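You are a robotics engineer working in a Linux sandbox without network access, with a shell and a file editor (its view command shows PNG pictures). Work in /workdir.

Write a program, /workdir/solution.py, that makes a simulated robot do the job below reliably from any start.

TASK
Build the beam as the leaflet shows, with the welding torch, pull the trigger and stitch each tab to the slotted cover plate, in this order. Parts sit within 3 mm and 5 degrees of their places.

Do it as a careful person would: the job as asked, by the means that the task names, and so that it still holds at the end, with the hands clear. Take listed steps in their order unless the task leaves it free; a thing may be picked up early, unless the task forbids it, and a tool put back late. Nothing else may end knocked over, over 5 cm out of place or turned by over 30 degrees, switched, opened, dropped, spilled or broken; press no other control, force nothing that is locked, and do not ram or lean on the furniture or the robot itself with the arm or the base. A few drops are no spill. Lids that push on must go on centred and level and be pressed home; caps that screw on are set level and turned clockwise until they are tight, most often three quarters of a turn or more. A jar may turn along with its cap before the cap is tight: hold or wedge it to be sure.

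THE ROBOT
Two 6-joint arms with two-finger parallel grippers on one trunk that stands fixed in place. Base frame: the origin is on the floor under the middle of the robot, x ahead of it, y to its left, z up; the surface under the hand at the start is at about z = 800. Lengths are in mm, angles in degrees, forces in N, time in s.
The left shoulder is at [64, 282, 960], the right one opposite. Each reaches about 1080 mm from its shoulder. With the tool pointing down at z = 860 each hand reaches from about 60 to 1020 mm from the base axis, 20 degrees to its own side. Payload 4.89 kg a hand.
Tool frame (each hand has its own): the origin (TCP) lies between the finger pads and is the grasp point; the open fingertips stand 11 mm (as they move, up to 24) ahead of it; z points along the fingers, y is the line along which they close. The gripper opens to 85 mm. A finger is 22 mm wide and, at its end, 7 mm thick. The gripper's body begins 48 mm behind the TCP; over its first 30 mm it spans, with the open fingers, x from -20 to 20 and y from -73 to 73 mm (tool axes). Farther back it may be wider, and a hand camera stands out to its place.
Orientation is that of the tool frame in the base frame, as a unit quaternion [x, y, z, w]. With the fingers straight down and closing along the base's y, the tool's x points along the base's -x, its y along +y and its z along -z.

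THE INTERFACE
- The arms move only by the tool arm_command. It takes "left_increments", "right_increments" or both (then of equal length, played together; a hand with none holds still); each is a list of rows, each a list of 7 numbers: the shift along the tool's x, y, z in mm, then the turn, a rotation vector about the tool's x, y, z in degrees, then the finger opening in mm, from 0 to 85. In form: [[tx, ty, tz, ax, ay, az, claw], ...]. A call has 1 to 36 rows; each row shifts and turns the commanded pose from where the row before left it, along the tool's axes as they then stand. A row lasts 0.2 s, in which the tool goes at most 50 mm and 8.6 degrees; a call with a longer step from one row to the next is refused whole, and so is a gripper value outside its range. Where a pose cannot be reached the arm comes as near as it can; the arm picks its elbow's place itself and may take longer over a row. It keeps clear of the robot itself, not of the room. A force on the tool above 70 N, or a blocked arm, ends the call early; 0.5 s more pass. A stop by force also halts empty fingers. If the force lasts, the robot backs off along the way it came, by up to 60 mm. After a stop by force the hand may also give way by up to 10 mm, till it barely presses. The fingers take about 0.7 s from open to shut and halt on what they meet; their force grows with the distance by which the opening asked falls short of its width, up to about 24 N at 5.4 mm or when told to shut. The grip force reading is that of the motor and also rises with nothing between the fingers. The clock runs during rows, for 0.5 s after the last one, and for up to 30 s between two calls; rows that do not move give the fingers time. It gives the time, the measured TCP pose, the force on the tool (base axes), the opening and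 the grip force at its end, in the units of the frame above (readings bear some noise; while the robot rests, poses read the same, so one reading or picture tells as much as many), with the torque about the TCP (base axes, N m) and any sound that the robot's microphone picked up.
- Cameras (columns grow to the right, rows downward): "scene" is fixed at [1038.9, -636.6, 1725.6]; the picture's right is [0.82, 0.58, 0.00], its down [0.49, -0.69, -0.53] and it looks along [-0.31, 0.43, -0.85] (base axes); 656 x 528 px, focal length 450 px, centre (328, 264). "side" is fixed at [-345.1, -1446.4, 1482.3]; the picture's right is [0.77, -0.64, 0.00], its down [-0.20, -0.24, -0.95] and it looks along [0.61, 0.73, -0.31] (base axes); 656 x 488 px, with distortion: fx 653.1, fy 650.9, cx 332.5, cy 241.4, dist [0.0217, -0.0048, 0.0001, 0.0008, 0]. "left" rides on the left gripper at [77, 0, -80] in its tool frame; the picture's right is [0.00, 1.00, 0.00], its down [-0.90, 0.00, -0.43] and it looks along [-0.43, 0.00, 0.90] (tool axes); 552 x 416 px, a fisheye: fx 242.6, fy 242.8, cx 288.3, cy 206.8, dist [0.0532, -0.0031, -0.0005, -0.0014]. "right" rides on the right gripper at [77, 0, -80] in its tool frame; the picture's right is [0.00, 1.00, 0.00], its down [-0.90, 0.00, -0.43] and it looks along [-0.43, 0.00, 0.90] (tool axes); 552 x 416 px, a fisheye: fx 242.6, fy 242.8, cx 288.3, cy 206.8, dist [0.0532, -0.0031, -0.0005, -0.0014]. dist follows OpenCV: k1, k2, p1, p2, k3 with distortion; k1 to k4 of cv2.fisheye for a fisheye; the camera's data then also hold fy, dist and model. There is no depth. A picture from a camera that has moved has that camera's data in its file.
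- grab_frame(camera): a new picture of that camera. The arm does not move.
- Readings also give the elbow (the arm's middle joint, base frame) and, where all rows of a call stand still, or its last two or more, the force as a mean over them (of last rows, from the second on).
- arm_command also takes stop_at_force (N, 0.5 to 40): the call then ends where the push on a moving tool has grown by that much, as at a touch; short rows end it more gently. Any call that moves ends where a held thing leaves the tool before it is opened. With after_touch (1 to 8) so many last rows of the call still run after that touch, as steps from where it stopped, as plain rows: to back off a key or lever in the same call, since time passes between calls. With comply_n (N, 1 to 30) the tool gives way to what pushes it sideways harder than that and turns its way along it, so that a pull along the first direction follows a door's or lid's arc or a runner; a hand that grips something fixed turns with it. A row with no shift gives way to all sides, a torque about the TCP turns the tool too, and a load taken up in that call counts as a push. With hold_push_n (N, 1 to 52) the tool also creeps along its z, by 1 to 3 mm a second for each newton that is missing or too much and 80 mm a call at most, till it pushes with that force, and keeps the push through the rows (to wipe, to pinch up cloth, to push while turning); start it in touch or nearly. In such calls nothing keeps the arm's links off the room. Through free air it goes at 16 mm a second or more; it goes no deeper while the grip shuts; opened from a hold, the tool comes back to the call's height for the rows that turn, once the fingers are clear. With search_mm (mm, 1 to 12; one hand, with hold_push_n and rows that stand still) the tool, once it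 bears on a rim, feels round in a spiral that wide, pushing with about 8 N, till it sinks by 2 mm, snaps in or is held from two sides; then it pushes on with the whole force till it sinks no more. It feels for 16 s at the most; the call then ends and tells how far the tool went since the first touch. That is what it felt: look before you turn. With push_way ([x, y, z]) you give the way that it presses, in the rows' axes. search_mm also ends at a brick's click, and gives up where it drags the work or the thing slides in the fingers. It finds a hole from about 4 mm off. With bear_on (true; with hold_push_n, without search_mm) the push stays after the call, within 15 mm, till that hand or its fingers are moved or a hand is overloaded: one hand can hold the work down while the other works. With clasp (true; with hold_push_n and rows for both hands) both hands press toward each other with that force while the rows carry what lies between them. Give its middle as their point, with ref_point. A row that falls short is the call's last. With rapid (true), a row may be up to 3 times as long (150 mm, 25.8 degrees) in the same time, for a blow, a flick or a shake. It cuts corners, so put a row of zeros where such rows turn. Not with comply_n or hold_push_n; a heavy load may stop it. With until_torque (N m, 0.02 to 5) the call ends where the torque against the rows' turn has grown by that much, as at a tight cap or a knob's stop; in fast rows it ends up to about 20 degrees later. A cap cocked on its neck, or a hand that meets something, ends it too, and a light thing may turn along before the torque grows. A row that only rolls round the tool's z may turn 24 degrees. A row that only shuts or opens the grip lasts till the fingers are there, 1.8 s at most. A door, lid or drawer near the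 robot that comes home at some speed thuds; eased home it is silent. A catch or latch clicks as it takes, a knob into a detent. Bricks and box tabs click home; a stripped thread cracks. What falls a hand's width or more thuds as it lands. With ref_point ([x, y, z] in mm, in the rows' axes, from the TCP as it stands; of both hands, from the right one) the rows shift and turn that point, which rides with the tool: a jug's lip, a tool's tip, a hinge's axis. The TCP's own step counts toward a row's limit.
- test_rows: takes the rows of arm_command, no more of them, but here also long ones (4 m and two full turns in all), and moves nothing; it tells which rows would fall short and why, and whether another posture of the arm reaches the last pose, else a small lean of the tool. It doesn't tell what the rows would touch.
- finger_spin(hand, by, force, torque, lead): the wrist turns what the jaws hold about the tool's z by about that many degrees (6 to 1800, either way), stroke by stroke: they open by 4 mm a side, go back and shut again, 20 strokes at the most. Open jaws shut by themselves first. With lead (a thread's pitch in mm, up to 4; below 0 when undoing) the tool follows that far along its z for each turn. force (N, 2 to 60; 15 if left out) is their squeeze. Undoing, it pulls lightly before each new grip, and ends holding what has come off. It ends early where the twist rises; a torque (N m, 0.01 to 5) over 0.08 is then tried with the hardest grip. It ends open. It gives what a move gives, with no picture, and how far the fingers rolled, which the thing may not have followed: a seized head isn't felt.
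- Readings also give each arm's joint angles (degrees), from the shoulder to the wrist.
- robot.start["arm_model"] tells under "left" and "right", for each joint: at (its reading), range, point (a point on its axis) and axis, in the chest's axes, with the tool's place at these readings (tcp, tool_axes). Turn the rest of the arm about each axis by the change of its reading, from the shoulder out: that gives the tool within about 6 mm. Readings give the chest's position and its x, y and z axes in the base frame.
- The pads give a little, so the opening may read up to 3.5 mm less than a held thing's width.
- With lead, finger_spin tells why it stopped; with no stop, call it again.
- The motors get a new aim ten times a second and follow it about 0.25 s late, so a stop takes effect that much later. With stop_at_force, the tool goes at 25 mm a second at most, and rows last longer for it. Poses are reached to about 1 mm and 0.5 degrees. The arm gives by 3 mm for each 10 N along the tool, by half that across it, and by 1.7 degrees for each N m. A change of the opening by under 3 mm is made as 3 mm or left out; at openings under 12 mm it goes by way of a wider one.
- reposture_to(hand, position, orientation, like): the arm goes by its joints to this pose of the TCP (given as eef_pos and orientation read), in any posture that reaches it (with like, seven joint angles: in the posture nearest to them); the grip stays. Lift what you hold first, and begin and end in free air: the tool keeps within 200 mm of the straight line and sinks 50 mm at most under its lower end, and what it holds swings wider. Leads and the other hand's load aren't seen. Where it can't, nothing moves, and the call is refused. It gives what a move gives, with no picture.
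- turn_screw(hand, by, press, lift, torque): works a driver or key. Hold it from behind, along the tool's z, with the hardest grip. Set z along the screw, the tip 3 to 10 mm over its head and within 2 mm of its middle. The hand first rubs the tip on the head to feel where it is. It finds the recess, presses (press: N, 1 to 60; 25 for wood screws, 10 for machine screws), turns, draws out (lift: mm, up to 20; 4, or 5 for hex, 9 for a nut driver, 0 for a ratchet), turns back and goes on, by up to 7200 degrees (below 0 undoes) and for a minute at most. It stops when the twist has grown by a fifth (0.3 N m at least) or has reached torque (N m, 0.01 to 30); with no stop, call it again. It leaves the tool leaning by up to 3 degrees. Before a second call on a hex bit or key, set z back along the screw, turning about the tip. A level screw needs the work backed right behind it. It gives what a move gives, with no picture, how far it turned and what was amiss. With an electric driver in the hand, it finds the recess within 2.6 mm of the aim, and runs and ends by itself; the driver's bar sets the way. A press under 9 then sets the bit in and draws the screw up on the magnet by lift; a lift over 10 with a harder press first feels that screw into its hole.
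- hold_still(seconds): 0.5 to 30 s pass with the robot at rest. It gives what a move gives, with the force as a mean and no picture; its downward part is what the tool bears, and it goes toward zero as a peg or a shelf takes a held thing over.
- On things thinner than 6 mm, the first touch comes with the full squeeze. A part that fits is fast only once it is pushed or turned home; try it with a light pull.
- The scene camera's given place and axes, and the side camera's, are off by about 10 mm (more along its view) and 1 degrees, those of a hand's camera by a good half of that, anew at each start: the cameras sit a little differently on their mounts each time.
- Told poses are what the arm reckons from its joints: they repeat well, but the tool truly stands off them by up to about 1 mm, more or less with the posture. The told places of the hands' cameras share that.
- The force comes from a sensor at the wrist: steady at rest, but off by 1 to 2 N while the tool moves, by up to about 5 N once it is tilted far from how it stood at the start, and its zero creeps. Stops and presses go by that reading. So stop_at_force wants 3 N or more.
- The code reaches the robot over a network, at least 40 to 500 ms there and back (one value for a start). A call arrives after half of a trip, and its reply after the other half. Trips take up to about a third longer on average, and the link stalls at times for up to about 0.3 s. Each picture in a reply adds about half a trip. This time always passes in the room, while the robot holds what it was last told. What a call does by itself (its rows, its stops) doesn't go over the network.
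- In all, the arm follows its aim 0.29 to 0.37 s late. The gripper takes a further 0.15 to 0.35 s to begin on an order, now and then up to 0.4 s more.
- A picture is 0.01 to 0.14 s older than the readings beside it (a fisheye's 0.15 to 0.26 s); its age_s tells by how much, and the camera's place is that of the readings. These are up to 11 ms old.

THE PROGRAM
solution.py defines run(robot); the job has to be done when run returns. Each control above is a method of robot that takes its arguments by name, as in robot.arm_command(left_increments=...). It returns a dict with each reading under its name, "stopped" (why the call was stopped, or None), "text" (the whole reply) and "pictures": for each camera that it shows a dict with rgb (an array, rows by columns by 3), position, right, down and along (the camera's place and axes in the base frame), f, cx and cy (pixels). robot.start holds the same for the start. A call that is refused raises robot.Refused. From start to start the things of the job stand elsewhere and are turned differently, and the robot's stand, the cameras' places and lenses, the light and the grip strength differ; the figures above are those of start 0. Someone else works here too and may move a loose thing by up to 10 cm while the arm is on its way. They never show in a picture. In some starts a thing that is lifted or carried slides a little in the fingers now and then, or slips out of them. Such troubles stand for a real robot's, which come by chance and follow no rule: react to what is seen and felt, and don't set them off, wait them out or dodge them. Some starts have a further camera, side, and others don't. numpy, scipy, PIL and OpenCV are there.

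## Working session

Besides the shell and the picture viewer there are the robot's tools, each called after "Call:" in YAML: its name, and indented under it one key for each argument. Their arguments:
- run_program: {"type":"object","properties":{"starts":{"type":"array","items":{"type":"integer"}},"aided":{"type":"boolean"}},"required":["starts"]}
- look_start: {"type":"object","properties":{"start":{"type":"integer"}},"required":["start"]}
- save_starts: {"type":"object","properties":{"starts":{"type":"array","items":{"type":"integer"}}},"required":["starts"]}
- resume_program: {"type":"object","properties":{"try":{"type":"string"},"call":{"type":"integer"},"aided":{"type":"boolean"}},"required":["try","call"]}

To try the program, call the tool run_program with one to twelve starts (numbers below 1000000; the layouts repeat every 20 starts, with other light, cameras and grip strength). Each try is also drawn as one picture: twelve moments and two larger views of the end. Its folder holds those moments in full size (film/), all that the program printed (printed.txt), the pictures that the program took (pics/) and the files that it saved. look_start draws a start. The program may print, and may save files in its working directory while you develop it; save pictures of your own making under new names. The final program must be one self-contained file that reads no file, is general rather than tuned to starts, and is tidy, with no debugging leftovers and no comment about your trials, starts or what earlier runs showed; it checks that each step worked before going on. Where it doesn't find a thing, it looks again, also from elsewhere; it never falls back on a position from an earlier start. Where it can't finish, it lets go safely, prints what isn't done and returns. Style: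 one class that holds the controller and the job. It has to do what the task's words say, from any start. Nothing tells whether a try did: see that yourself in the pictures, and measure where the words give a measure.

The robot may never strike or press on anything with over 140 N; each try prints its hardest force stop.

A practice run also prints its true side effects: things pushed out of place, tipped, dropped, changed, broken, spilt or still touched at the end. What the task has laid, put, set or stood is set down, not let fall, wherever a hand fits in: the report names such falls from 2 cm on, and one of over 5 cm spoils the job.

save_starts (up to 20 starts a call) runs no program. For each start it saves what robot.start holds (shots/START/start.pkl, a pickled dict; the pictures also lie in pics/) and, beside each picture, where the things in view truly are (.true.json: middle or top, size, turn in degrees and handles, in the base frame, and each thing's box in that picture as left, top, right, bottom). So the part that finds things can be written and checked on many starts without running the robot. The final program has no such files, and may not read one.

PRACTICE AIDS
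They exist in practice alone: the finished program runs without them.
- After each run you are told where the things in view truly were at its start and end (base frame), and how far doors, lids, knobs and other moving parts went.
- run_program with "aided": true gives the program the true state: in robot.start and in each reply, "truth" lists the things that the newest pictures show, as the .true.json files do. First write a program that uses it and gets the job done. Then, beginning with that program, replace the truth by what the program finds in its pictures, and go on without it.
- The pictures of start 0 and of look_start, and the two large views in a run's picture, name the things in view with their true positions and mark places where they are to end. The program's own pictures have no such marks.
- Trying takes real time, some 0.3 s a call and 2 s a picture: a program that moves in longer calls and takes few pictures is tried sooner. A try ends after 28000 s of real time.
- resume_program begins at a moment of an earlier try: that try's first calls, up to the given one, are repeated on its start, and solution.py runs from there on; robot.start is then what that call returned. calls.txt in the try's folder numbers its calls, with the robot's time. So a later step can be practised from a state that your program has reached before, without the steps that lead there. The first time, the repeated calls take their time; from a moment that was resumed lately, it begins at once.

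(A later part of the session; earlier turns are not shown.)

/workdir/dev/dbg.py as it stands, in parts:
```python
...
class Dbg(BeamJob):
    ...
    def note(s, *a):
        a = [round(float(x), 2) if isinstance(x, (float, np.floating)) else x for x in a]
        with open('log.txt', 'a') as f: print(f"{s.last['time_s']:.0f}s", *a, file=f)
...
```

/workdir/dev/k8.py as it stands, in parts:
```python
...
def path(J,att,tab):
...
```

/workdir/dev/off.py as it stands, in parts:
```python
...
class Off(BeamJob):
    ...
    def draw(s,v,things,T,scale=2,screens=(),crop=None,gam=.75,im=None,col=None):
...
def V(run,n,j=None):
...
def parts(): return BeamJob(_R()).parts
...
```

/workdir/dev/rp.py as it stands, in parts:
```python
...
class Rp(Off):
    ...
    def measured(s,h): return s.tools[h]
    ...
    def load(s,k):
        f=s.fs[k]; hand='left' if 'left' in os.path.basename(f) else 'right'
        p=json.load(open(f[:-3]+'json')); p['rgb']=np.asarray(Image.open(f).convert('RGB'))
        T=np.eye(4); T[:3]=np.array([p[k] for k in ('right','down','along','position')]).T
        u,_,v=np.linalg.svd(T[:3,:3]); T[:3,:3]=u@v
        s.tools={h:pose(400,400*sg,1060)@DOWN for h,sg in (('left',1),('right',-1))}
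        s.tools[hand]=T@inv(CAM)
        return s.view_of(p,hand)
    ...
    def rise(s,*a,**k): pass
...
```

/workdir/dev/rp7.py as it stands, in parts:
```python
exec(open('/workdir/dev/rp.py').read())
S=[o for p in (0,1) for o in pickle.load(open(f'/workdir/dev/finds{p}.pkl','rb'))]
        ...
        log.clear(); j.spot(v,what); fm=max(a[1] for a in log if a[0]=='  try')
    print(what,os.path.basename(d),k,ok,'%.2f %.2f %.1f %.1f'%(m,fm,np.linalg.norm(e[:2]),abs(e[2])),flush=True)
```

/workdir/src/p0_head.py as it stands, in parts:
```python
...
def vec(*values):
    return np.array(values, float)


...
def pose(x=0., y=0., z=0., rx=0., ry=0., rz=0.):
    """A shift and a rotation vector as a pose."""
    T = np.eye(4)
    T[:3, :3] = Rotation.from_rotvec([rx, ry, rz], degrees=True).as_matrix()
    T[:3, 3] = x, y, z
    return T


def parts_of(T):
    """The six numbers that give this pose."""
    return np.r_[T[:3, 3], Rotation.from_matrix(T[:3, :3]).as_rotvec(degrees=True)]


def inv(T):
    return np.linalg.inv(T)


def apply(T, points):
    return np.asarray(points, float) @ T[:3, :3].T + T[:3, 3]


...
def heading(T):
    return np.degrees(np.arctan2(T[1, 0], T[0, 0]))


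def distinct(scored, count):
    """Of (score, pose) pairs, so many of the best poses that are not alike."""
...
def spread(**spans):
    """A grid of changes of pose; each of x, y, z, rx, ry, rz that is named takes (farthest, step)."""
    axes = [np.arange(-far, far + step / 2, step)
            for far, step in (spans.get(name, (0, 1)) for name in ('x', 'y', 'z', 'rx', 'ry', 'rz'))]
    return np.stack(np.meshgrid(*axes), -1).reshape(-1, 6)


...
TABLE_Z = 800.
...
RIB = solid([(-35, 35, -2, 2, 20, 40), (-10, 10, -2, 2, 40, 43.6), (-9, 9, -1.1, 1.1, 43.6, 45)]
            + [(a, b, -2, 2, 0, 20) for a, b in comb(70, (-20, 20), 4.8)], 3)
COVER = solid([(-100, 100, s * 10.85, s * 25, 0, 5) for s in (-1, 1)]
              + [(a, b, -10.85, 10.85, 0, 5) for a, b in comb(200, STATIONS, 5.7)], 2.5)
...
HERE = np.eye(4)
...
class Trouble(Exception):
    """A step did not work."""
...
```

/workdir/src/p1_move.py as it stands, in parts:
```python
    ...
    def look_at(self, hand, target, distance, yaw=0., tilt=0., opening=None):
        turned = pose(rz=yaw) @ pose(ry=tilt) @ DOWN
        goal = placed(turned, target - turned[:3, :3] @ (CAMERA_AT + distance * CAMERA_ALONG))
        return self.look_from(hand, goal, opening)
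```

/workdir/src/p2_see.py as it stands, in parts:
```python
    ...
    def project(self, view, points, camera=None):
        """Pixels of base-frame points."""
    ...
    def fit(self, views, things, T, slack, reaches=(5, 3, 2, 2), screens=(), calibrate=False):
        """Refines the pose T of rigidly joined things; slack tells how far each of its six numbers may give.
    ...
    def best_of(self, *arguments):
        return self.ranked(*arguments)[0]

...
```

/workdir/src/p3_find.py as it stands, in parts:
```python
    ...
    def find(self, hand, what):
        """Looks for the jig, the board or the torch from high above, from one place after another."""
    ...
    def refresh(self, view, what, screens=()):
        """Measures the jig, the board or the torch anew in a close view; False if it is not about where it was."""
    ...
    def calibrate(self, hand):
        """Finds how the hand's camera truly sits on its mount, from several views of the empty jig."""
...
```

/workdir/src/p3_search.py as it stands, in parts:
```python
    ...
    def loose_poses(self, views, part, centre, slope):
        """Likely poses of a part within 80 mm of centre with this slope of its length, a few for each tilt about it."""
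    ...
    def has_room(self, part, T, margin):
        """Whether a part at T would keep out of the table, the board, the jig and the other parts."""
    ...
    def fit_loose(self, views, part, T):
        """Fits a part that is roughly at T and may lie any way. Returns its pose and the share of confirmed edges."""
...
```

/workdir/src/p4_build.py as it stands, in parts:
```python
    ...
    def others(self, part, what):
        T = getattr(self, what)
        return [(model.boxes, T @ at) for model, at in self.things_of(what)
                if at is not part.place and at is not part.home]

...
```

View /workdir/pics/b.png

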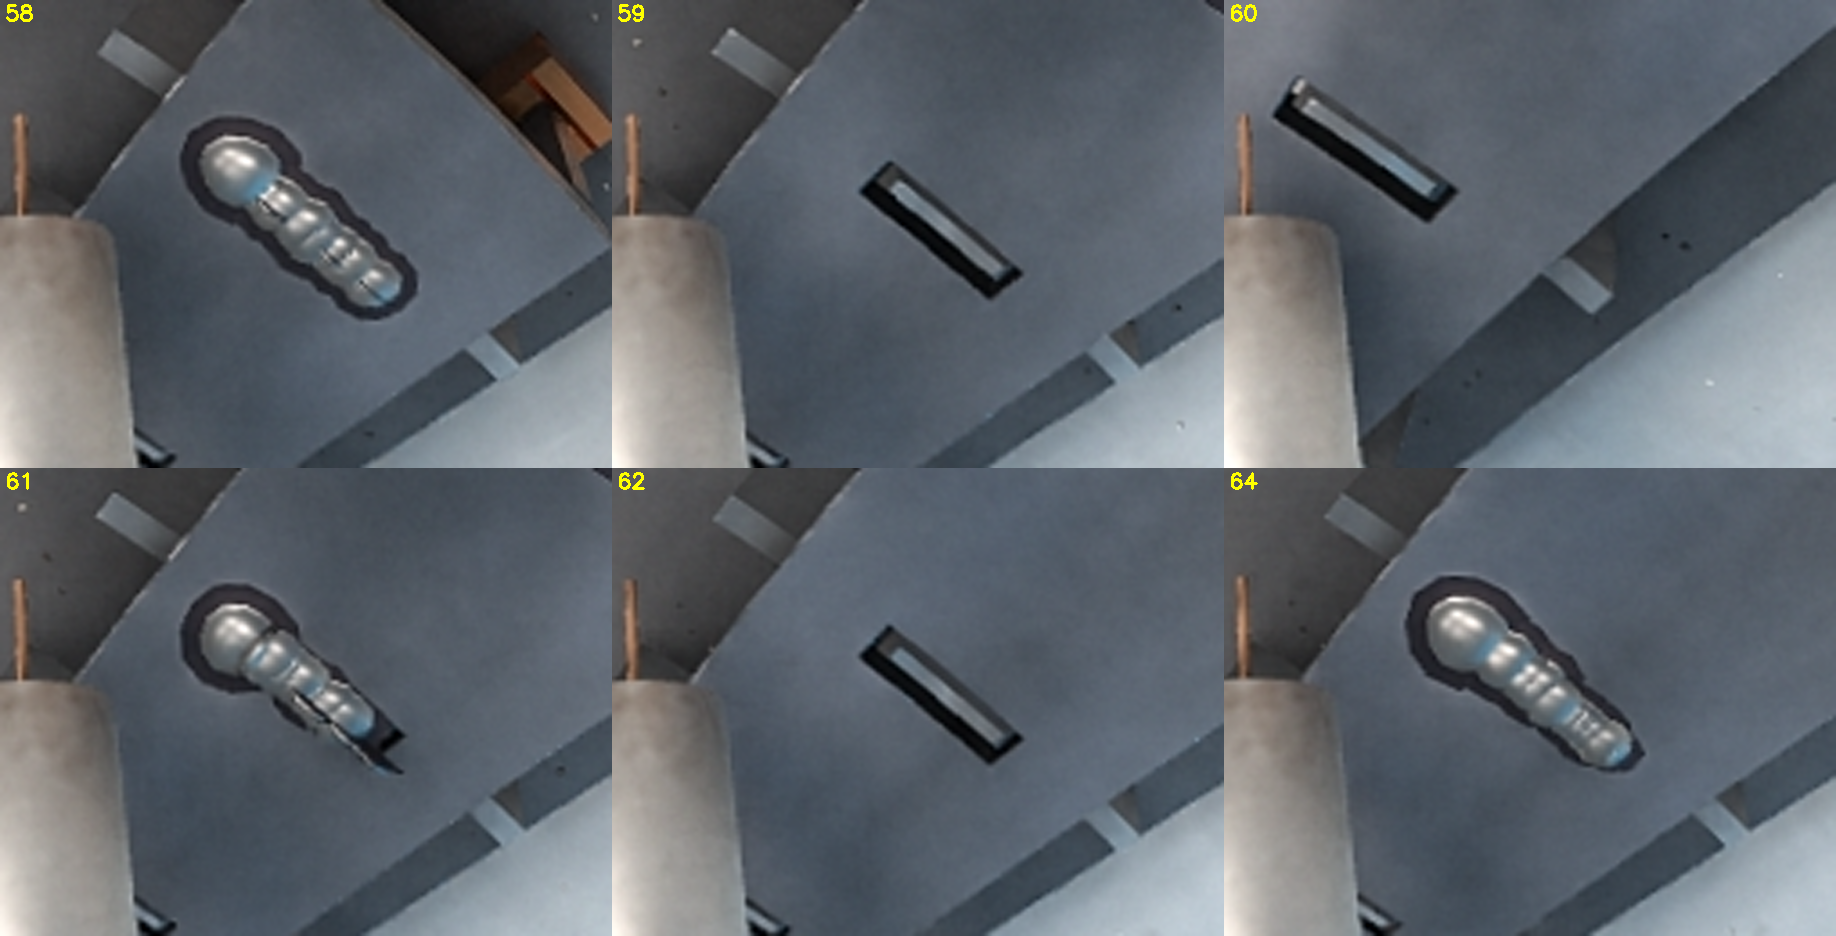

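View /workdir/pics/a.png

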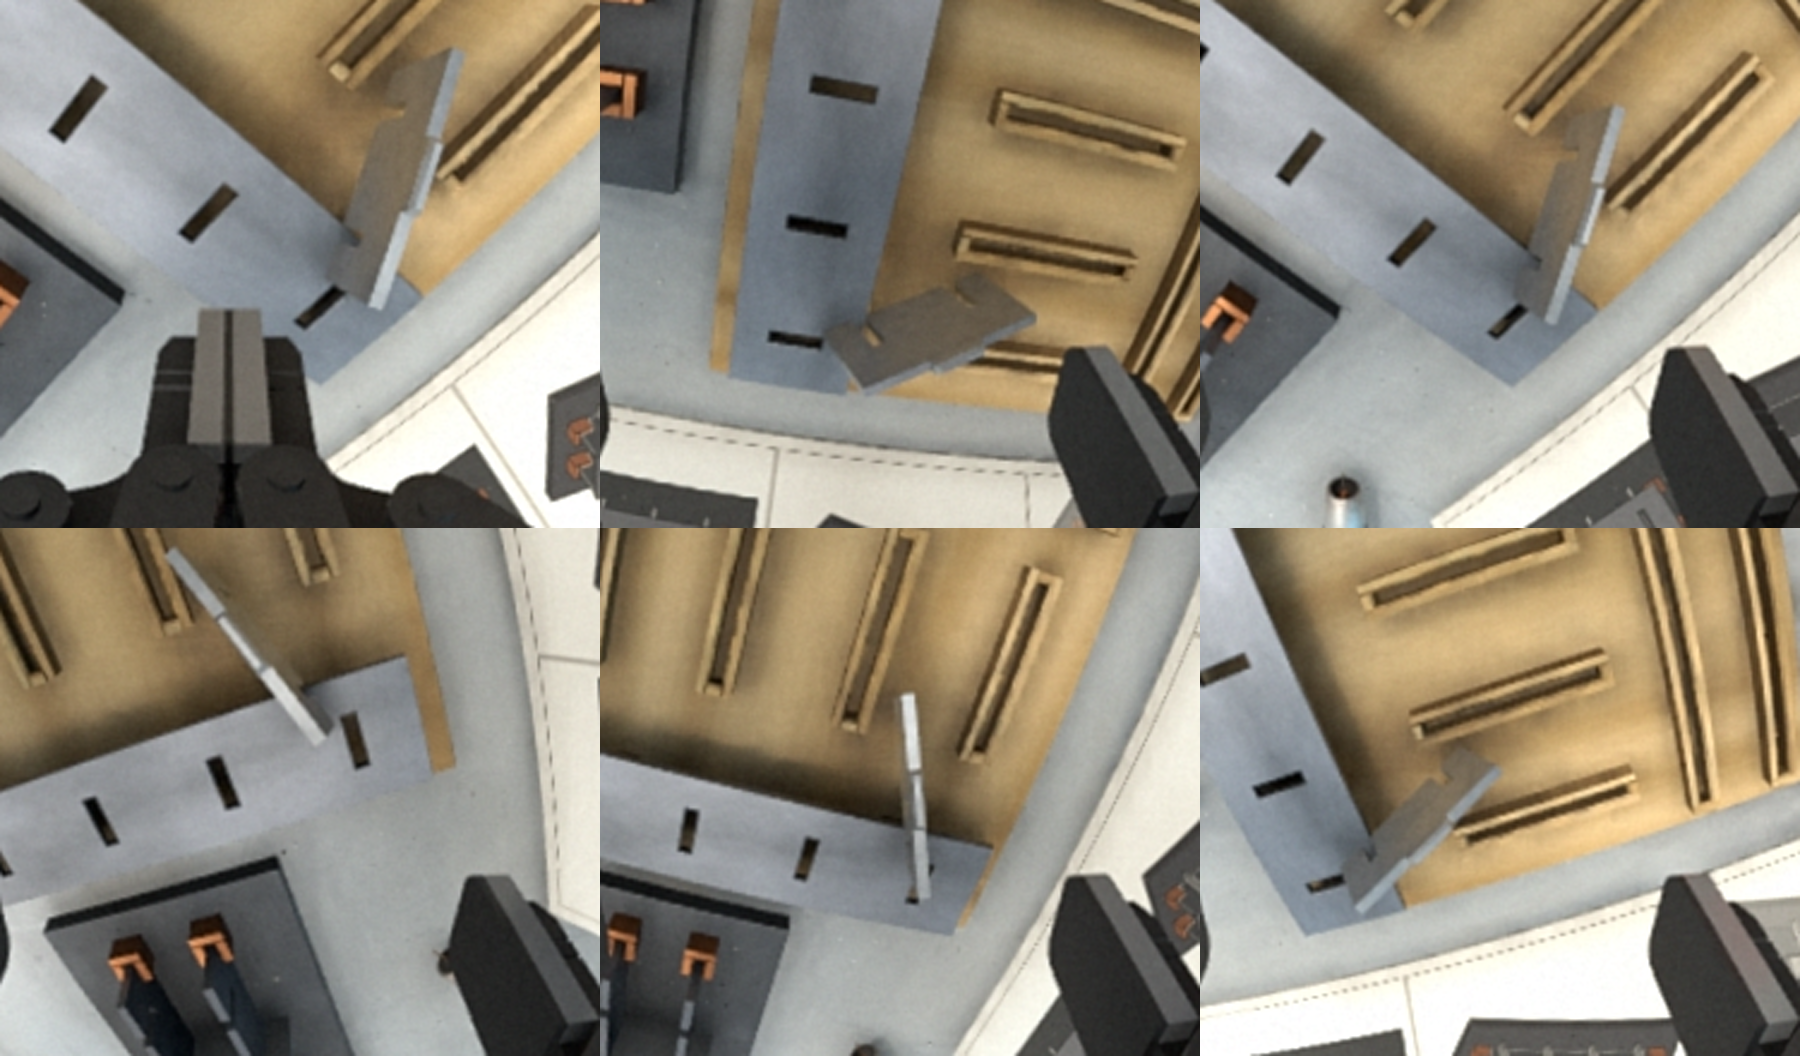

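```bash
cd /workdir && cat src/p3_search.py | grep -n "note" ; cat > dev/rp8.py <<'E'
exec(open('/workdir/dev/rp.py').read())
d='runs/093_start112'
j=Rp(d); j.calibrate('right'); j.calibrate('left'); j.find('left','board')
for p in j.parts[:5]: p.state='placed'
part=j.parts[5]; part.state='loose'
print(j.refresh(j.load(36),'board'),j.refresh(j.load(58),'jig'))
pickle.dump((j.mount,j.jig,j.board),open('/workdir/dev/s112.pkl','wb'))
views=[j.load(k) for k in (36,37,38)]; closer=[j.load(k) for k in (39,40,41,42)]
spot=j.load(35).tool[:2,3]; print('spot',spot)
def show(T): return f"{apply(T,[0,0,22.5])} head {heading(T):.0f} slope {np.degrees(np.arcsin(T[2,0])):.0f} tilt {np.degrees(np.arcsin(T[2,1])):.0f}"
best=None
for slope in (0,12,-12,24,-24):
    t0=time.process_time(); G=list(j.loose_poses(views,part,spot,slope)); t1=time.process_time()
    R=sorted((j.fit_loose(views,part,T) for T in G),key=lambda f:-f[1]); print('slope',slope,len(G),'%.1f %.1f'%(t1-t0,time.process_time()-t1))
    for T,sh in R[:3]:
        T2,s2=j.fit_loose(views+closer,part,T); print('   ',show(T),'%.2f'%sh,'->',show(T2),'%.2f'%s2)
        if best is None or s2>best[1]: best=T2,s2
ims=[]
for v in views+closer:
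    im=j.draw(v,[(RIB,HERE)],best[0],scale=4,screens=j.others(part,'board')); c=j.project(v,apply(best[0],[[0,0,22]]))[0]*4
    ims.append(cv2.getRectSubPix(im,(440,440),tuple(map(float,c))))
ims.append(0*ims[0]); Image.fromarray(np.vstack([np.hstack(ims[:4]),np.hstack(ims[4:])])).save('/workdir/pics/a.png')
E
python dev/rp8.py
```

```text
78:                self.note('search', spot + offset, share, parts_of(T))
83:                    self.note('  closer', parts_of(T), share)
True True
spot [745.58 195.52]
slope 0 45 13.7 13.8
    [830.89 268.   847.5 ] head 90 slope -1 tilt -39 0.49 -> [834.47 270.03 848.04] head 95 slope 6 tilt -45 0.40
    [832.45 146.35 848.53] head 82 slope -2 tilt -42 0.46 -> [836.68 143.73 843.88] head 78 slope -8 tilt -42 0.44
    [829.46 184.07 849.42] head 85 slope -5 tilt -41 0.44 -> [832.06 187.63 849.76] head 85 slope -5 tilt -47 0.44
slope 12 45 13.8 13.4
    [828.04 168.7  850.41] head 74 slope -15 tilt -45 0.51 -> [827.5  167.58 852.41] head 80 slope -9 tilt -42 0.40
    [829.39 240.72 849.07] head 84 slope -6 tilt -45 0.51 -> [832.16 243.78 848.38] head 92 slope 1 tilt -42 0.37
    [830.95 226.59 851.94] head 92 slope -2 tilt -40 0.45 -> [834.06 223.76 848.65] head 91 slope -3 tilt -46 0.42
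slope -12 45 13.5 13.2
    [826.04 180.72 852.7 ] head 107 slope 20 tilt -39 0.56 -> [829.39 179.28 853.07] head 112 slope 24 tilt -46 0.42
    [831.05 172.01 847.4 ] head 99 slope 9 tilt -45 0.51 -> [834.37 170.13 845.45] head 106 slope 14 tilt -42 0.40
    [681.27 272.77 837.4 ] head 93 slope 6 tilt -8 0.48 -> [683.39 275.45 838.58] head 90 slope -0 tilt -3 0.44
slope 24 45 15.9 13.4
    [767.1  237.34 843.07] head 111 slope -21 tilt 7 0.66 -> [767.16 237.2  842.99] head 111 slope -21 tilt 7 0.58
    [767.13 237.29 843.06] head 111 slope -21 tilt 7 0.66 -> [767.16 237.19 842.98] head 111 slope -21 tilt 7 0.59
    [830.68 254.88 851.34] head 51 slope -30 tilt -46 0.54 -> [828.28 252.24 850.83] head 41 slope -36 tilt -42 0.42
slope -24 45 16.8 13.9
    [822.48 160.18 857.56] head 105 slope 17 tilt -41 0.57 -> [825.67 159.49 857.09] head 98 slope 10 tilt -46 0.41
    [827.57 176.11 851.59] head 108 slope 20 tilt -41 0.51 -> [832.46 173.41 848.66] head 113 slope 24 tilt -47 0.41
    [681.02 273.54 848.15] head 89 slope 32 tilt 8 0.48 -> [684.69 273.89 851.96] head 91 slope 23 tilt 1 0.40
```

View /workdir/pics/a.png

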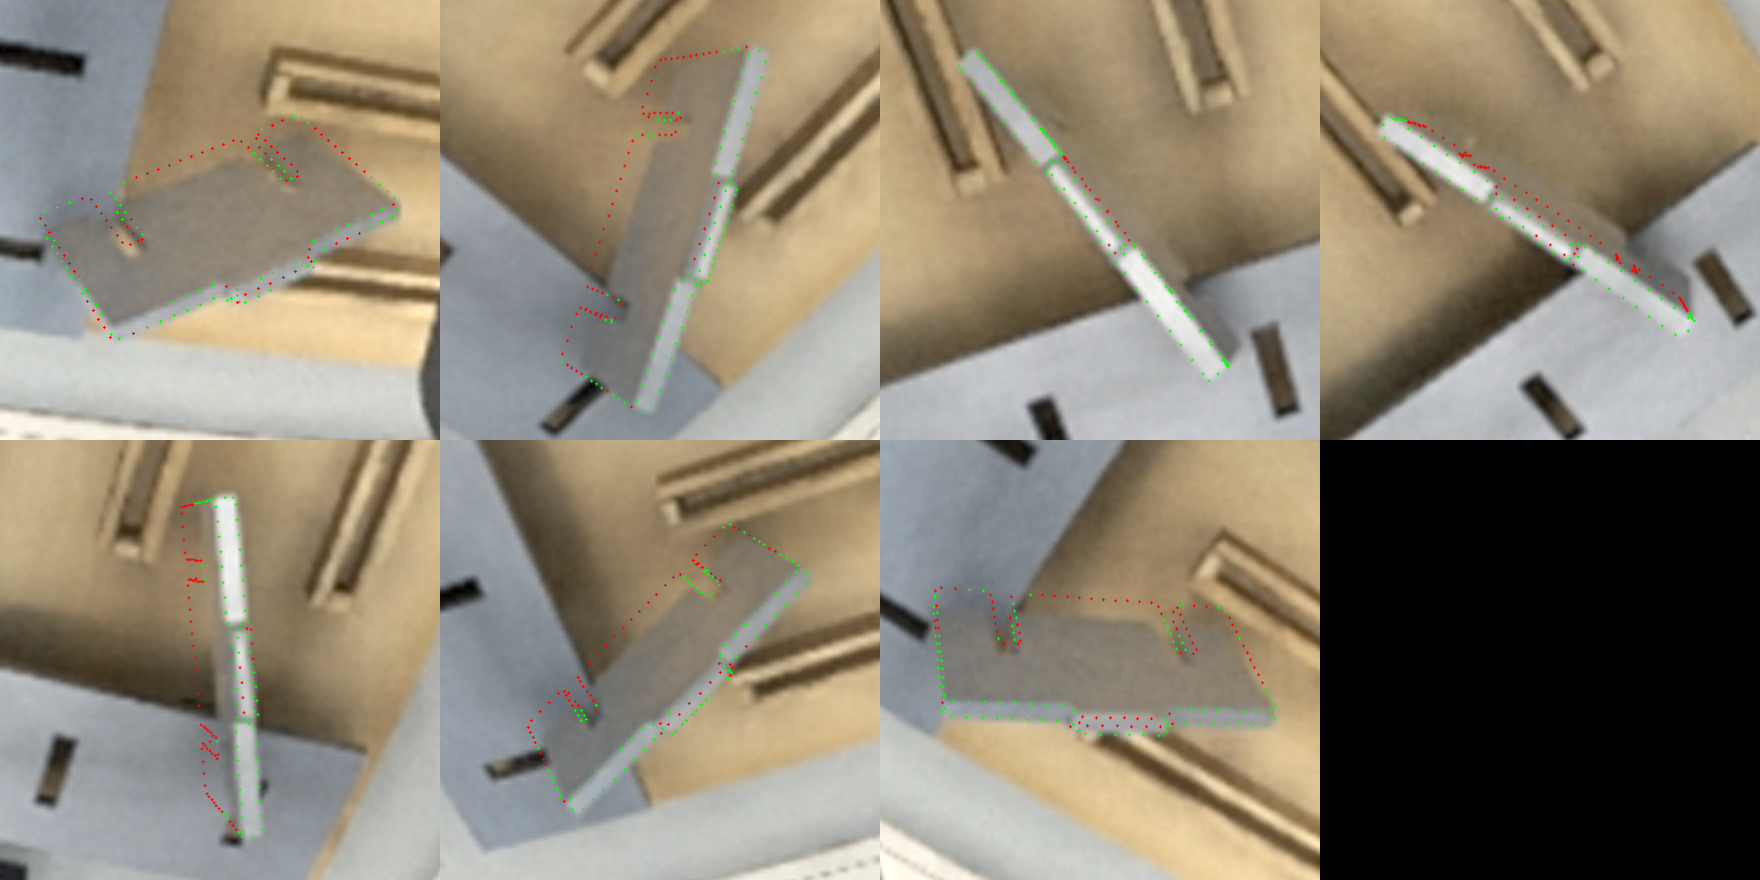

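```bash
cd /workdir && cat src/p3_search.py | sed -n 55,90p; for f in runs/*/log.txt; do n=$(grep -c " search \[" $f); [ $n -gt 0 ] && echo -n "$(basename $(dirname $f)):$n "; done; echo; grep -h -E " search \[|closer" runs/091_*/log.txt runs/074_*/log.txt runs/075_*/log.txt | cut -c1-130 | head -50
```

```text
                return False
            if any(np.linalg.norm(near.mean(0) - apply(at, model.points).mean(0)) < 9 for model, at in others):
                return False
        return points[:, 2].min() > TABLE_Z - margin

    def fit_loose(self, views, part, T):
        """Fits a part that is roughly at T and may lie any way. Returns its pose and the share of confirmed edges."""
        middle = pose(*part.model.points.mean(0))
        thing, screens = [(part.model, inv(middle))], self.others(part, 'board') + self.others(part, 'jig')
        changes = spread(x=(2, 2), y=(3, 1.5), z=(3, 1.5), rx=(6, 6), ry=(8, 4) if part.model is RIB else (6, 2))
        T = self.best_of(views, thing, T @ middle, changes, 1, screens)
        T, share = self.fit(views, thing, T, (5, 5, 5, 8, 5, 5), (4, 3, 2, 2), screens)
        return T @ inv(middle), share * self.has_room(part, T @ inv(middle), 2)

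    def search(self, hand, part):
        """The pose of a part that is not where it should be: looks under the hand, then over the board and the jig."""
        self.rise(hand, 960)
        for spot in [T[:2, 3] for T in (self.measured(hand), self.board, self.jig)]:
            views = [self.look_at(hand, vec(*spot, TABLE_Z + 20), 230, yaw, 0, 85) for yaw in (10, -50, -110)]
            for *offset, slope in ((0, 0, 0), (0, 0, 12), (0, 0, -12), (-70, 70, 0), (70, 70, 0), (-70, -70, 0),
                                   (70, -70, 0)):
                guesses = [self.board @ part.home, *self.loose_poses(views, part, spot + offset, slope)]
                T, share = max((self.fit_loose(views, part, T) for T in guesses), key=lambda fit: fit[1])
                self.note('search', spot + offset, share, parts_of(T))
                if share > .62:
                    target = vec(*np.clip(T[:2, 3], spot - 60, spot + 60), T[2, 3] + 20)
                    closer = [self.look_at(hand, target, 190, yaw) for yaw in (-130, -75, -20, 35)]
                    T, share = self.fit_loose(views + closer, part, T)
                    self.note('  closer', parts_of(T), share)
                    if share > .7:
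                        return T
        raise Trouble(f'a {part.name} is not to be found')
066_start34:1 067_start40:4 067_start41:6 067_start42:5 067_start44:2 068_start40:17 068_start41:15 068_start42:4 068_start44:14 069_start45:1 071_start55:1 071_start58:1 074_start72:1 074_start75:2 074_start77:8 074_start80:1 074_start82:1 075_start80:8 075_start83:9 076_start83:9 078_start40:9 079_start83:14 080_start40:7 081_start83:9 082_start40:7 083_start2:1 091_start58:1 091_start72:2 091_start75:2 091_start85:1 
144s search [615.2 246.5] 0.86 [615.05 247.16 809.25   1.12   0.17   0.09]
184s   closer [614.98 246.69 809.6    0.41   0.16   0.12] 0.86
202s search [633.8 286.2] 0.82 [634.18 287.03 809.56   0.18   0.36  89.46]
239s   closer [634.3  287.08 809.62   0.22   0.16  89.54] 0.84
311s search [686.7 187.1] 0.79 [687.23 254.26 819.77   0.25   0.12  99.8 ]
349s   closer [687.31 254.24 819.82   0.15  -0.09  99.76] 0.81
204s search [ 715.8 -134.6] 0.86 [ 715.61 -137.71  820.02   -3.28    3.2    90.27]
245s   closer [ 715.71 -137.71  819.8    -3.19    3.23   90.28] 0.85
448s search [846.4 136.9] 0.89 [846.58 136.86 810.22  -0.25   0.06  89.83]
486s   closer [846.41 136.97 809.76   0.07   0.26  89.88] 0.86
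340s search [725.9 -36.6] 0.87 [749.82   5.16 830.05  -0.2    0.15 127.58]
379s   closer [749.8    5.02 830.15  -0.08   0.11 127.64] 0.87
256s search [687.9 286.8] 0.88 [687.25 286.93 810.27   0.08   0.33  89.37]
296s   closer [687.56 286.87 810.17   0.05   0.14  89.44] 0.85
312s search [792.5 137. ] 0.89 [791.82 137.01 809.98  -0.29   0.18  90.14]
352s   closer [791.91 136.95 810.08  -0.14  -0.05  90.16] 0.88
427s search [846.7 137.1] 0.88 [846.06 136.81 809.97   5.32   5.69  89.87]
468s   closer [846.18 136.79 810.2    5.04   5.47  89.93] 0.87
162s search [614.5 346.4] 0.59 [615.92 348.23 809.09   1.63   0.16  -0.32]
162s search [614.5 346.4] 0.59 [615.92 348.23 809.09   1.63   0.16  -0.32]
162s search [614.5 346.4] 0.59 [615.92 348.23 809.09   1.63   0.16  -0.32]
162s search [544.5 416.4] 0.59 [615.92 348.23 809.09   1.63   0.16  -0.32]
162s search [684.5 416.4] 0.59 [615.92 348.23 809.09   1.63   0.16  -0.32]
162s search [544.5 276.4] 0.59 [615.92 348.23 809.09   1.63   0.16  -0.32]
162s search [684.5 276.4] 0.61 [756.26 200.02 819.56 -36.1  -40.21  85.17]
204s search [615.27 234.7 ] 0.88 [616.19 349.24 809.49   2.89  -0.05  -0.27]
248s   closer [616.2  347.13 809.25  -0.18  -0.08  -0.3 ] 0.87
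286s search [638.  87.] 0.7 [632.18  86.51 810.05   5.39   5.77  89.39]
328s   closer [637.33  86.44 809.56  -0.36   0.32  89.24] 0.83
284s search [575.1 134.4] 0.7 [570.37 134.74 809.8    5.21   5.59  90.39]
325s   closer [574.83 134.66 809.67   0.39   0.42  90.57] 0.83
345s search [691.1  86.5] 0.67 [686.34  86.54 810.16   5.05   5.61  89.6 ]
387s   closer [686.59  86.03 809.32   4.68   5.92  89.28] 0.66
387s search [691.1  86.5] 0.67 [686.34  86.54 810.16   5.05   5.61  89.6 ]
433s   closer [686.44  86.29 809.48   4.98   5.75  89.39] 0.67
433s search [691.1  86.5] 0.67 [686.34  86.54 810.16   5.05   5.61  89.6 ]
479s   closer [686.52  86.14 809.54   4.77   5.78  89.34] 0.66
479s search [621.1 156.5] 0.67 [686.34  86.54 810.16   5.05   5.61  89.6 ]
525s   closer [686.54  86.12 809.63   4.77   5.83  89.37] 0.65
525s search [761.1 156.5] 0.68 [847.34 198.48 810.59 -30.23 -32.48  69.03]
571s   closer [846.84 192.46 808.62 -35.29 -24.68  65.89] 0.45
571s search [621.1  16.5] 0.67 [686.36  86.49 810.11   5.03   5.61  89.61]
617s   closer [686.41  86.21 809.8    5.04   5.74  89.43] 0.66
617s search [761.1  16.5] 0.73 [831.97 -65.71 831.54 -33.3  -40.84  85.38]
663s   closer [827.47 -71.64 828.85 -30.96 -26.73  84.91] 0.3
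674s search [664.76  84.65] 0.85 [691.49  86.7  808.53   0.32   0.52  89.55]
716s   closer [691.55  86.6  808.89  -0.1    0.2   89.59] 0.84
215s search [550.4  11.9] 0.58 [542.74  65.32 811.19  57.05  56.2   79.14]
215s search [550.4  11.9] 0.5 [580.22  87.58 823.7  -83.21 -73.81  66.25]
215s search [550.4  11.9] 0.41 [595.86 -60.4  866.52 -12.81 -45.01  88.42]
```

```bash
cd /workdir && cat > dev/sset.py <<'E'
# the searches of earlier logged runs: (dir, first view numbers, closer view numbers, spot, accepted pose)
import re
exec(open('/workdir/dev/rp.py').read())
def cases():
    out=[]
    for f in sorted(glob.glob('/workdir/runs/*/log.txt')):
        L=open(f).read().split('\n'); d=os.path.dirname(f); pics=[]; cur=None
        for l in L:
            m=re.match(r'\d+s pic (\d+) ',l)
            if m: pics.append(int(m.group(1))); fresh=True
            m=re.match(r'\d+s search \[(.*?)\] ',l)
            if m and fresh and len(pics)>=3:
                if cur is None or lastkind!='closer' or pics[-1]!=lastpic: 
                    cur=dict(d=os.path.basename(d),views=pics[-3:],spot=np.array(m.group(1).split(),float),closer=[]); out.append(cur)
                fresh=False; lastkind='search'
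            m=re.match(r'\d+s   closer \[(.*?)\] ([\d.]+)',l)
            if m: cur['closer'].append((pics[-4:],np.array(m.group(1).split(),float),float(m.group(2)))); lastkind='closer'; lastpic=pics[-1]; fresh=False
    return out
if 'sset' in sys.argv[0]:
    for i,c in enumerate(cases()):
        ok=os.path.exists(f"/workdir/runs/{c['d']}/v{c['views'][0]:03d}.pkl")
        if ok:
            j,v=V(c['d'],c['views'][0]); part=[p.name for p in j.parts if p.state=='loose']
        print(i,c['d'],c['views'],ok and part,c['spot'],[round(x[2],2) for x in c['closer']],c['closer'][-1][1].round(0) if c['closer'] else '')
E
python dev/sset.py
```

```text
0 066_start34 [2, 3, 4] ['rib'] [603.4 136.7] [0.83] [-13.  -2.  13.  91.   5.   5.]
1 067_start40 [17, 18, 19] ['rail'] [ 654.1 -184.9] [] 
2 067_start40 [20, 21, 22] ['rail'] [664.2  155.99] [0.36] [ 95. -70.  48. -34. -33.  85.]
3 067_start40 [26, 27, 28] ['rail'] [ 654.07 -185.74] [] 
4 067_start40 [29, 30, 31] ['rail'] [ 654.1 -184.9] [0.48] [ 175. -414.   38.  -30.  -30.   88.]
5 067_start41 [17, 18, 19] ['rail'] [605.6 -85.2] [] 
6 067_start41 [20, 21, 22] ['rail'] [615.39 257.22] [0.84] [-21. -61.  44.  29. 105. 106.]
7 067_start41 [49, 50, 51] ['rib'] [585.6 -10.3] [] 
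8 067_start41 [52, 53, 54] ['rib'] [696.13 187.38] [] 
9 067_start41 [55, 56, 57] ['rib'] [585.7 -10. ] [0.48] [-253.  111.   38.   57.  -57.  -79.]
10 067_start41 [61, 62, 63] ['rib'] [585.6 -10.3] [0.13] [-383.  -11.   48.  104.   -4.   -4.]
11 067_start42 [20, 21, 22] ['rail'] [601.4 245.2] [0.88] [-0.  1.  0.  1. -0.  0.]
12 067_start42 [27, 28, 29] ['rail'] [ 564.9 -134.2] [] 
13 067_start42 [30, 31, 32] ['rail'] [601.59 244.65] [0.48] [ -4. -34.  21. -43.   0.  -0.]
14 067_start42 [36, 37, 38] ['rail'] [ 565.11 -134.85] [] 
15 067_start42 [39, 40, 41] ['rail'] [ 564.9 -134.2] [0.48] [ -16. -247.    3.  -78.    0.    0.]
16 067_start44 [21, 22, 23] ['rail'] [664.3 -34.9] [] 
17 067_start44 [24, 25, 26] ['rail'] [714.8  346.19] [0.79] [   3.   -8.   13.   -6. -124.  124.]
18 068_start40 [16, 17, 18] ['rail'] [660.8  51.6] [0.69, 0.88] [660.  99. 853.  -4.  -0. 166.]
19 068_start40 [31, 32, 33] ['rail'] [663.3 196.3] [0.6] [809.  49. 805. -30. -30.  86.]
20 068_start40 [38, 39, 40] ['rail'] [664.22  84.23] [0.82] [664. 196. 809.   0.  -0.   0.]
21 068_start40 [61, 62, 63] ['rib'] [745.8  86.7] [0.84] [744.  85. 809.   0.   0.  90.]
22 068_start40 [68, 69, 70] ['rib'] [688.4 -13.7] [0.8] [702.  11. 830.  -0.   0. 124.]
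23 068_start40 [75, 76, 77] ['rib'] [702.6  10.6] [0.79] [702.  10. 830.   0.   0. 124.]
24 068_start40 [86, 87, 88] ['cover plate'] [656.  -55.9] [0.86] [661. -44. 819.   9.  -8. 170.]
25 068_start40 [93, 94, 95] ['cover plate'] [665.2 -48.8] [0.87] [661. -44. 819.   8.  -9. 170.]
26 068_start40 [100, 101, 102] ['cover plate'] [665.2 -49.7] [0.87] [661. -44. 819.   8.  -8. 170.]
27 068_start40 [107, 108, 109] ['cover plate'] [665.5 -49.2] [0.87] [661. -44. 818.   8.  -8. 171.]
28 068_start40 [114, 115, 116] ['cover plate'] [665.9 -49.9] [0.88] [661. -44. 819.   8.  -9. 171.]
29 068_start40 [121, 122, 123] ['cover plate'] [666.3 -49.3] [0.87] [661. -44. 819.   8.  -9. 171.]
30 068_start41 [16, 17, 18] ['rail'] [612.8 180.8] [0.44] [766.  80. 812. -27. -28.  87.]
31 068_start41 [23, 24, 25] ['rail'] [615.54 185.45] [] 
32 068_start41 [26, 27, 28] ['rail'] [585.49 -84.95] [] 
33 068_start42 [20, 21, 22] ['rail'] [590.3 134.8] [0.88] [599. 187. 835. -14.  -2. 166.]
34 068_start42 [43, 44, 45] ['rib'] [648.2 136.9] [0.83] [684. 136. 810.   4.   4.  91.]
35 068_start42 [50, 51, 52] ['rib'] [646.3  55.5] [0.88] [616.  95. 822. -91.  -7.   6.]
36 068_start42 [63, 64, 65] ['cover plate'] [600.6  12.9] [0.83] [604.  35. 825.   0.  -0.  -2.]
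37 068_start44 [20, 21, 22] ['rail'] [702.2 257.1] [0.86] [711. 316. 822.   4. 125. 125.]
38 068_start44 [27, 28, 29] ['rail'] [686.7 337.2] [0.85] [709. 316. 822. -91.   3.  -3.]
39 068_start44 [40, 41, 42] ['rib'] [683.2 -95.1] [0.41] [ 847. -243.  840.  -33.  -35.   84.]
40 068_start44 [47, 48, 49] ['rib'] [715.06 234.38] [0.45] [866.  73. 804. -33. -31.  86.]
41 068_start44 [54, 55, 56] ['rib'] [685.18 -35.41] [0.82] [670. -47. 853.   0.   0. 166.]
42 068_start44 [77, 78, 79] ['cover plate'] [692.    8.1] [0.87] [696.  34. 857.  12.   6. 124.]
43 069_start45 [31, 32, 33] ['rib'] [687.2  86.8] [0.86] [688.  87. 810.  -0.   0.  90.]
44 071_start55 [36, 37, 38] ['rib'] [846.2 138. ] [0.87] [846. 137. 809.   0.   0.  90.]
45 071_start58 [16, 17, 18] ['rail'] [615.1 206.2] [0.87] [614. 207. 810.   0.   0.  -1.]
46 074_start72 [28, 29, 30] ['rib'] [687.9 286.8] [0.85] [688. 287. 810.   0.   0.  89.]
47 074_start75 [32, 33, 34] ['rib'] [792.5 137. ] [0.88] [792. 137. 810.  -0.  -0.  90.]
48 074_start75 [43, 44, 45] ['rib'] [846.7 137.1] [0.87] [846. 137. 810.   5.   5.  90.]
49 074_start77 [20, 21, 22] ['rail'] [614.5 346.4] [] 
50 074_start77 [23, 24, 25] ['rail'] [615.27 234.7 ] [0.87] [616. 347. 809.  -0.  -0.  -0.]
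51 074_start80 [28, 29, 30] ['rib'] [638.  87.] [0.83] [637.  86. 810.  -0.   0.  89.]
52 074_start82 [28, 29, 30] ['rib'] [575.1 134.4] [0.83] [575. 135. 810.   0.   0.  91.]
53 075_start80 [32, 33, 34] ['rib'] [691.1  86.5] [0.66, 0.67, 0.66, 0.65, 0.45, 0.66, 0.3] [827. -72. 829. -31. -27.  85.]
54 075_start80 [63, 64, 65] ['rib'] [664.76  84.65] [0.84] [692.  87. 809.  -0.   0.  90.]
55 075_start83 [25, 26, 27] ['rib'] [550.4  11.9] [0.92] [542. 105. 812.  58.  58.  76.]
56 075_start83 [32, 33, 34] ['rib'] [550.5 105.5] [0.9] [542. 105. 812.  58.  58.  76.]
57 075_start83 [39, 40, 41] ['rib'] [550.6 104.9] [0.92] [542. 105. 812.  58.  58.  75.]
58 075_start83 [46, 47, 48] ['rib'] [549.6 105.1] [0.9] [542. 105. 812.  58.  58.  76.]
59 075_start83 [53, 54, 55] ['rib'] [550.6 104.8] [0.91] [542. 105. 813.  58.  59.  75.]
60 075_start83 [60, 61, 62] ['rib'] [550.8 105.7] [0.89] [542. 105. 812.  57.  58.  76.]
61 076_start83 [2, 3, 4] ['rib'] [497.8 136.4] [0.88] [542. 105. 812.  57.  58.  75.]
62 076_start83 [9, 10, 11] ['rib'] [561.9 125.2] [0.89] [542. 105. 812.  57.  57.  76.]
63 076_start83 [16, 17, 18] ['rib'] [561.7 125.7] [0.9] [542. 105. 812.  58.  58.  76.]
64 076_start83 [23, 24, 25] ['rib'] [561.4 125.9] [0.89] [542. 105. 812.  57.  58.  76.]
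65 076_start83 [30, 31, 32] ['rib'] [562.5 125.8] [0.91] [542. 106. 812.  58.  58.  75.]
66 076_start83 [37, 38, 39] ['rib'] [562.2 126.2] [0.91] [543. 106. 812.  58.  58.  76.]
67 076_start83 [44, 45, 46] ['rib'] [561.8 126.8] [0.92] [543. 106. 812.  57.  58.  76.]
68 076_start83 [51, 52, 53] ['rib'] [562.5 126.7] [0.92] [543. 106. 812.  58.  58.  75.]
69 076_start83 [58, 59, 60] ['rib'] [562.4 126.5] [0.92] [543. 106. 813.  58.  58.  76.]
70 078_start40 [1, 2, 3] ['cover plate'] [665.3 -49.6] [0.89] [661. -44. 818.   8.  -8. 171.]
71 078_start40 [8, 9, 10] ['cover plate'] [661.6 -27.4] [0.88] [661. -44. 819.   8.  -8. 171.]
72 078_start40 [15, 16, 17] ['cover plate'] [661.5 -26.1] [0.86] [660. -41. 819.   9.  -8. 168.]
73 078_start40 [22, 23, 24] ['cover plate'] [660.8 -26.8] [0.87] [660. -40. 819.   9.  -8. 167.]
74 078_start40 [29, 30, 31] ['cover plate'] [667.8 -26.9] [0.86] [661. -37. 819.   9.  -8. 164.]
75 078_start40 [36, 37, 38] ['cover plate'] [675.9 -36.2] [0.87] [662. -37. 819.   9.  -8. 164.]
76 078_start40 [43, 44, 45] ['cover plate'] [675.6 -36.3] [0.86] [662. -37. 819.   9.  -8. 164.]
77 078_start40 [50, 51, 52] ['cover plate'] [676.8 -36.5] [0.87] [662. -37. 819.   9.  -8. 164.]
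78 078_start40 [57, 58, 59] ['cover plate'] [677.8 -36.8] [0.86] [662. -37. 819.   9.  -8. 164.]
79 079_start83 [1, 2, 3] ['rib'] [398.7 399.5] [0.12, 0.1, 0.12, 0.38] [530. 277. 860.  17.  62. 156.]
80 079_start83 [20, 21, 22] ['rib'] [614.56 134.52] [0.89] [542. 105. 813.  58.  59.  75.]
81 079_start83 [27, 28, 29] ['rib'] [556.6  80.5] [0.91] [542. 105. 812.  57.  58.  76.]
82 079_start83 [34, 35, 36] ['rib'] [556.2  80.6] [0.92] [543. 105. 813.  58.  59.  76.]
83 079_start83 [41, 42, 43] ['rib'] [556.6  80.7] [0.89] [540. 106. 813.  58.  59.  75.]
84 079_start83 [48, 49, 50] ['rib'] [554.7  80.5] [0.9] [541. 106. 812.  58.  59.  75.]
85 079_start83 [55, 56, 57] ['rib'] [554.6  80.9] [0.91] [541. 106. 813.  58.  59.  76.]
86 079_start83 [62, 63, 64] ['rib'] [555.9  80.7] [0.9] [540. 106. 813.  59.  59.  75.]
87 080_start40 [1, 2, 3] ['cover plate'] [664.9 -49.4] [0.88] [661. -44. 818.   8.  -8. 171.]
88 080_start40 [8, 9, 10] ['cover plate'] [712.4 -53.9] [0.88] [661. -44. 819.   9.  -9. 171.]
89 080_start40 [15, 16, 17] ['cover plate'] [615.2 -41.3] [0.88] [661. -44. 818.   8.  -8. 171.]
90 080_start40 [22, 23, 24] ['cover plate'] [665.7 -49.6] [0.87] [661. -44. 819.   9.  -9. 171.]
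91 080_start40 [29, 30, 31] ['cover plate'] [711.9 -54.3] [0.87] [661. -44. 819.   8.  -8. 171.]
92 080_start40 [36, 37, 38] ['cover plate'] [614.9 -40.7] [0.87] [661. -44. 819.   8.  -9. 171.]
93 080_start40 [43, 44, 45] ['cover plate'] [664.2 -49.4] [0.88] [661. -44. 819.   8.  -9. 171.]
94 081_start83 [1, 2, 3] ['rib'] [398.7 399.5] [0.12, 0.14, 0.12, 0.43] [548. 274. 864. -47.  -4.   4.]
95 081_start83 [20, 21, 22] ['rib'] [614.56 134.52] [0.91] [542. 105. 812.  58.  59.  75.]
96 081_start83 [33, 34, 35] ['rib'] [552.7 135.6] [0.8] [587. 136. 810.   6.   6.  90.]
97 082_start40 [1, 2, 3] ['cover plate'] [664.9 -49.4] [0.88] [661. -44. 818.   8.  -8. 171.]
98 082_start40 [8, 9, 10] ['cover plate'] [703.4 -52.8] [0.88] [661. -44. 819.   9.  -9. 171.]
99 082_start40 [15, 16, 17] ['cover plate'] [624.  -42.5] [0.88] [661. -44. 819.   8.  -8. 171.]
100 082_start40 [22, 23, 24] ['cover plate'] [665.6 -49.5] [0.87] [661. -44. 819.   8.  -8. 171.]
101 082_start40 [29, 30, 31] ['cover plate'] [703.4 -53.2] [0.88] [661. -44. 819.   9.  -9. 171.]
102 082_start40 [36, 37, 38] ['cover plate'] [624.2 -42.2] [0.87] [661. -44. 819.   8.  -9. 171.]
103 082_start40 [43, 44, 45] ['cover plate'] [665.7 -49.6] [0.87] [661. -44. 819.   8.  -9. 171.]
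104 083_start2 [37, 38, 39] ['rib'] [642.6  53.7] [0.79] [666. 103. 810.  -0.   0. 107.]
105 091_start58 [21, 22, 23] ['rail'] [615.2 246.5] [0.86] [615. 247. 810.   0.   0.   0.]
106 091_start72 [24, 25, 26] ['rib'] [633.8 286.2] [0.84] [634. 287. 810.   0.   0.  90.]
107 091_start72 [36, 37, 38] ['rib'] [686.7 187.1] [0.81] [687. 254. 820.   0.  -0. 100.]
108 091_start75 [23, 24, 25] ['rail'] [ 715.8 -134.6] [0.85] [ 716. -138.  820.   -3.    3.   90.]
109 091_start75 [46, 47, 48] ['rib'] [846.4 136.9] [0.86] [846. 137. 810.   0.   0.  90.]
110 091_start85 [37, 38, 39] ['rib'] [725.9 -36.6] [0.87] [750.   5. 830.  -0.   0. 128.]
```

```bash
cd /workdir && python - <<'E'
p='/workdir/src/p3_search.py'; s=open(p).read()
a=s.index("    def fit_loose("); 
new='''    def fit_loose(self, views, part, T, rough):
        """Fits a part that is near T and may lie any way. Returns its pose and the share of confirmed edges."""
        middle = pose(*part.model.points.mean(0))
        thing, screens = [(part.model, inv(middle))], self.others(part, 'board') + self.others(part, 'jig')
        T = T @ middle
        if rough:
            changes = spread(x=(2, 2), y=(3, 1.5), z=(3, 1.5), rx=(6, 6), ry=(8, 4) if part.model is RIB else (6, 2))
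            T = self.best_of(views, thing, T, changes, 1, screens)
        T, share = self.fit(views, thing, T, (5, 5, 5, 8, 5, 5), (4, 3, 2, 2), screens)
        return T @ inv(middle), share * self.has_room(part, T @ inv(middle), 2)

    def refit_loose(self, views, part, T):
        """The best fit from T, also tipped about the part's long edges, as one clear edge can hold a fit askew."""
        edges = [pose(y=y) for y in (-25, 25)] if part.model is COVER else [pose(z=z) for z in (0, 40)]
        tips = [edge @ pose(rx=angle) @ inv(edge) for edge in edges for angle in (-16, -8, 8, 16)]
        fits = [self.fit_loose(views, part, T @ tip, False) for tip in [HERE, *tips]]
        return max([self.fit_loose(views, part, T, True), *fits], key=lambda fit: fit[1])

    def search(self, hand, part):
        """The pose of a part that is not where it should be: looks under the hand, then over the board and the jig."""
        slopes = (0, 12, -12, 24, -24, 38, -38) if part.model is RIB else (0, 12, -12)
        sweeps = [(0, 0, slope) for slope in slopes] + [(x, y, 0) for y in (70, -70) for x in (-70, 70)]
        self.rise(hand, 960)
        for spot in [T[:2, 3] for T in (self.measured(hand), self.board, self.jig)]:
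            views = [self.look_at(hand, vec(*spot, TABLE_Z + 20), 230, yaw, 0, 85) for yaw in (10, -50, -110)]
            for *offset, slope in sweeps:
                guesses = [self.board @ part.home, *self.loose_poses(views, part, spot + offset, slope)]
                fits = [self.fit_loose(views, part, T, True) for T in guesses]
                T, share = max((self.refit_loose(views, part, T) for T in distinct([fit[::-1] for fit in fits], 4)),
                               key=lambda fit: fit[1])
                self.note('search', spot + offset, share, parts_of(T))
                if share > .62:
                    target = vec(*np.clip(T[:2, 3], spot - 60, spot + 60), T[2, 3] + 20)
                    closer = [self.look_at(hand, target, 190, yaw) for yaw in (-130, -75, -20, 35)]
                    T, share = self.refit_loose(views + closer, part, T)
                    self.note('  closer', parts_of(T), share)
                    if share > .7:
                        return T
        raise Trouble(f'a {part.name} is not to be found')
'''
open(p,'w').write(s[:a]+new)
E
grep -n "fit_loose" src/*.py | grep -v p3_search; cat > dev/rp9.py <<'E'
exec(open('/workdir/dev/sset.py').read().split("if 'sset'")[0])
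def show(T): return f"{apply(T,[0,0,22.5]).round(0)} h{heading(T):.0f} s{np.degrees(np.arcsin(T[2,0])):.0f} t{np.degrees(np.arctan2(T[2,1],T[2,2])):.0f}"
def get(i):
    if i<0:
        j=Rp('runs/093_start112'); j.mount,j.jig,j.board=pickle.load(open('/workdir/dev/s112.pkl','rb'))
        for p in j.parts[:5]: p.state='placed'
        j.parts[5].state='loose'
        ks={-1:((36,37,38),(39,40,41,42)),-2:((47,48,49),(54,55,56,57))}[i]
        return j,j.parts[5],[j.load(k) for k in ks[0]],[j.load(k) for k in ks[1]],j.load(35).tool[:2,3] if i==-1 else j.board[:2,3]
    c=C[i]; views=[V(c['d'],n)[1] for n in c['views']]; closer=[V(c['d'],n)[1] for n in c['closer'][-1][0]] if c['closer'] else []
    j=V(c['d'],c['views'][0])[0]; j.note=lambda *a:None
    return j,[p for p in j.parts if p.state=='loose'][0],views,closer,c['spot']
C=cases()
if 'rp9' in sys.argv[0]:
  for spec in sys.argv[1:]:
    i,slope=map(int,spec.split(':')) if ':' in spec else (int(spec),0)
    j,part,views,closer,spot=get(i)
    guesses=[j.board@part.home,*j.loose_poses(views,part,spot,slope)]
    fits=[j.fit_loose(views,part,T,True) for T in guesses]; T0,s0=max(fits,key=lambda f:f[1]); t0=time.process_time()
    R=sorted((j.refit_loose(views,part,T) for T in distinct([f[::-1] for f in fits],4)),key=lambda f:-f[1]); t=time.process_time()-t0
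    T,s=R[0]; o=''
    if closer: T2,s2=j.refit_loose(views+closer,part,T); o=f'| closer {show(T2)} {s2:.2f}'
    print(spec,part.name[:4],f'old {show(T0)} {s0:.2f} | new {show(T)} {s:.2f} (2nd {R[1][1]:.2f})',o,'%.0fs'%t,flush=True)
E
export OMP_NUM_THREADS=1; (python dev/rp9.py -1:24 -1:12 -1:0 -2:24 53 49 34 48 96 104 107 39 30 > /tmp/j0.txt 2>&1 & python dev/rp9.py 51 55 35 37 33 18 24:12 42:12 108 110 40 31 > /tmp/j1.txt 2>&1; wait); cat /tmp/j?.txt
```

```text
Still running in the background as job /tmp/bash_jobs.1000/564db3be76e2 (pid 19834).
```

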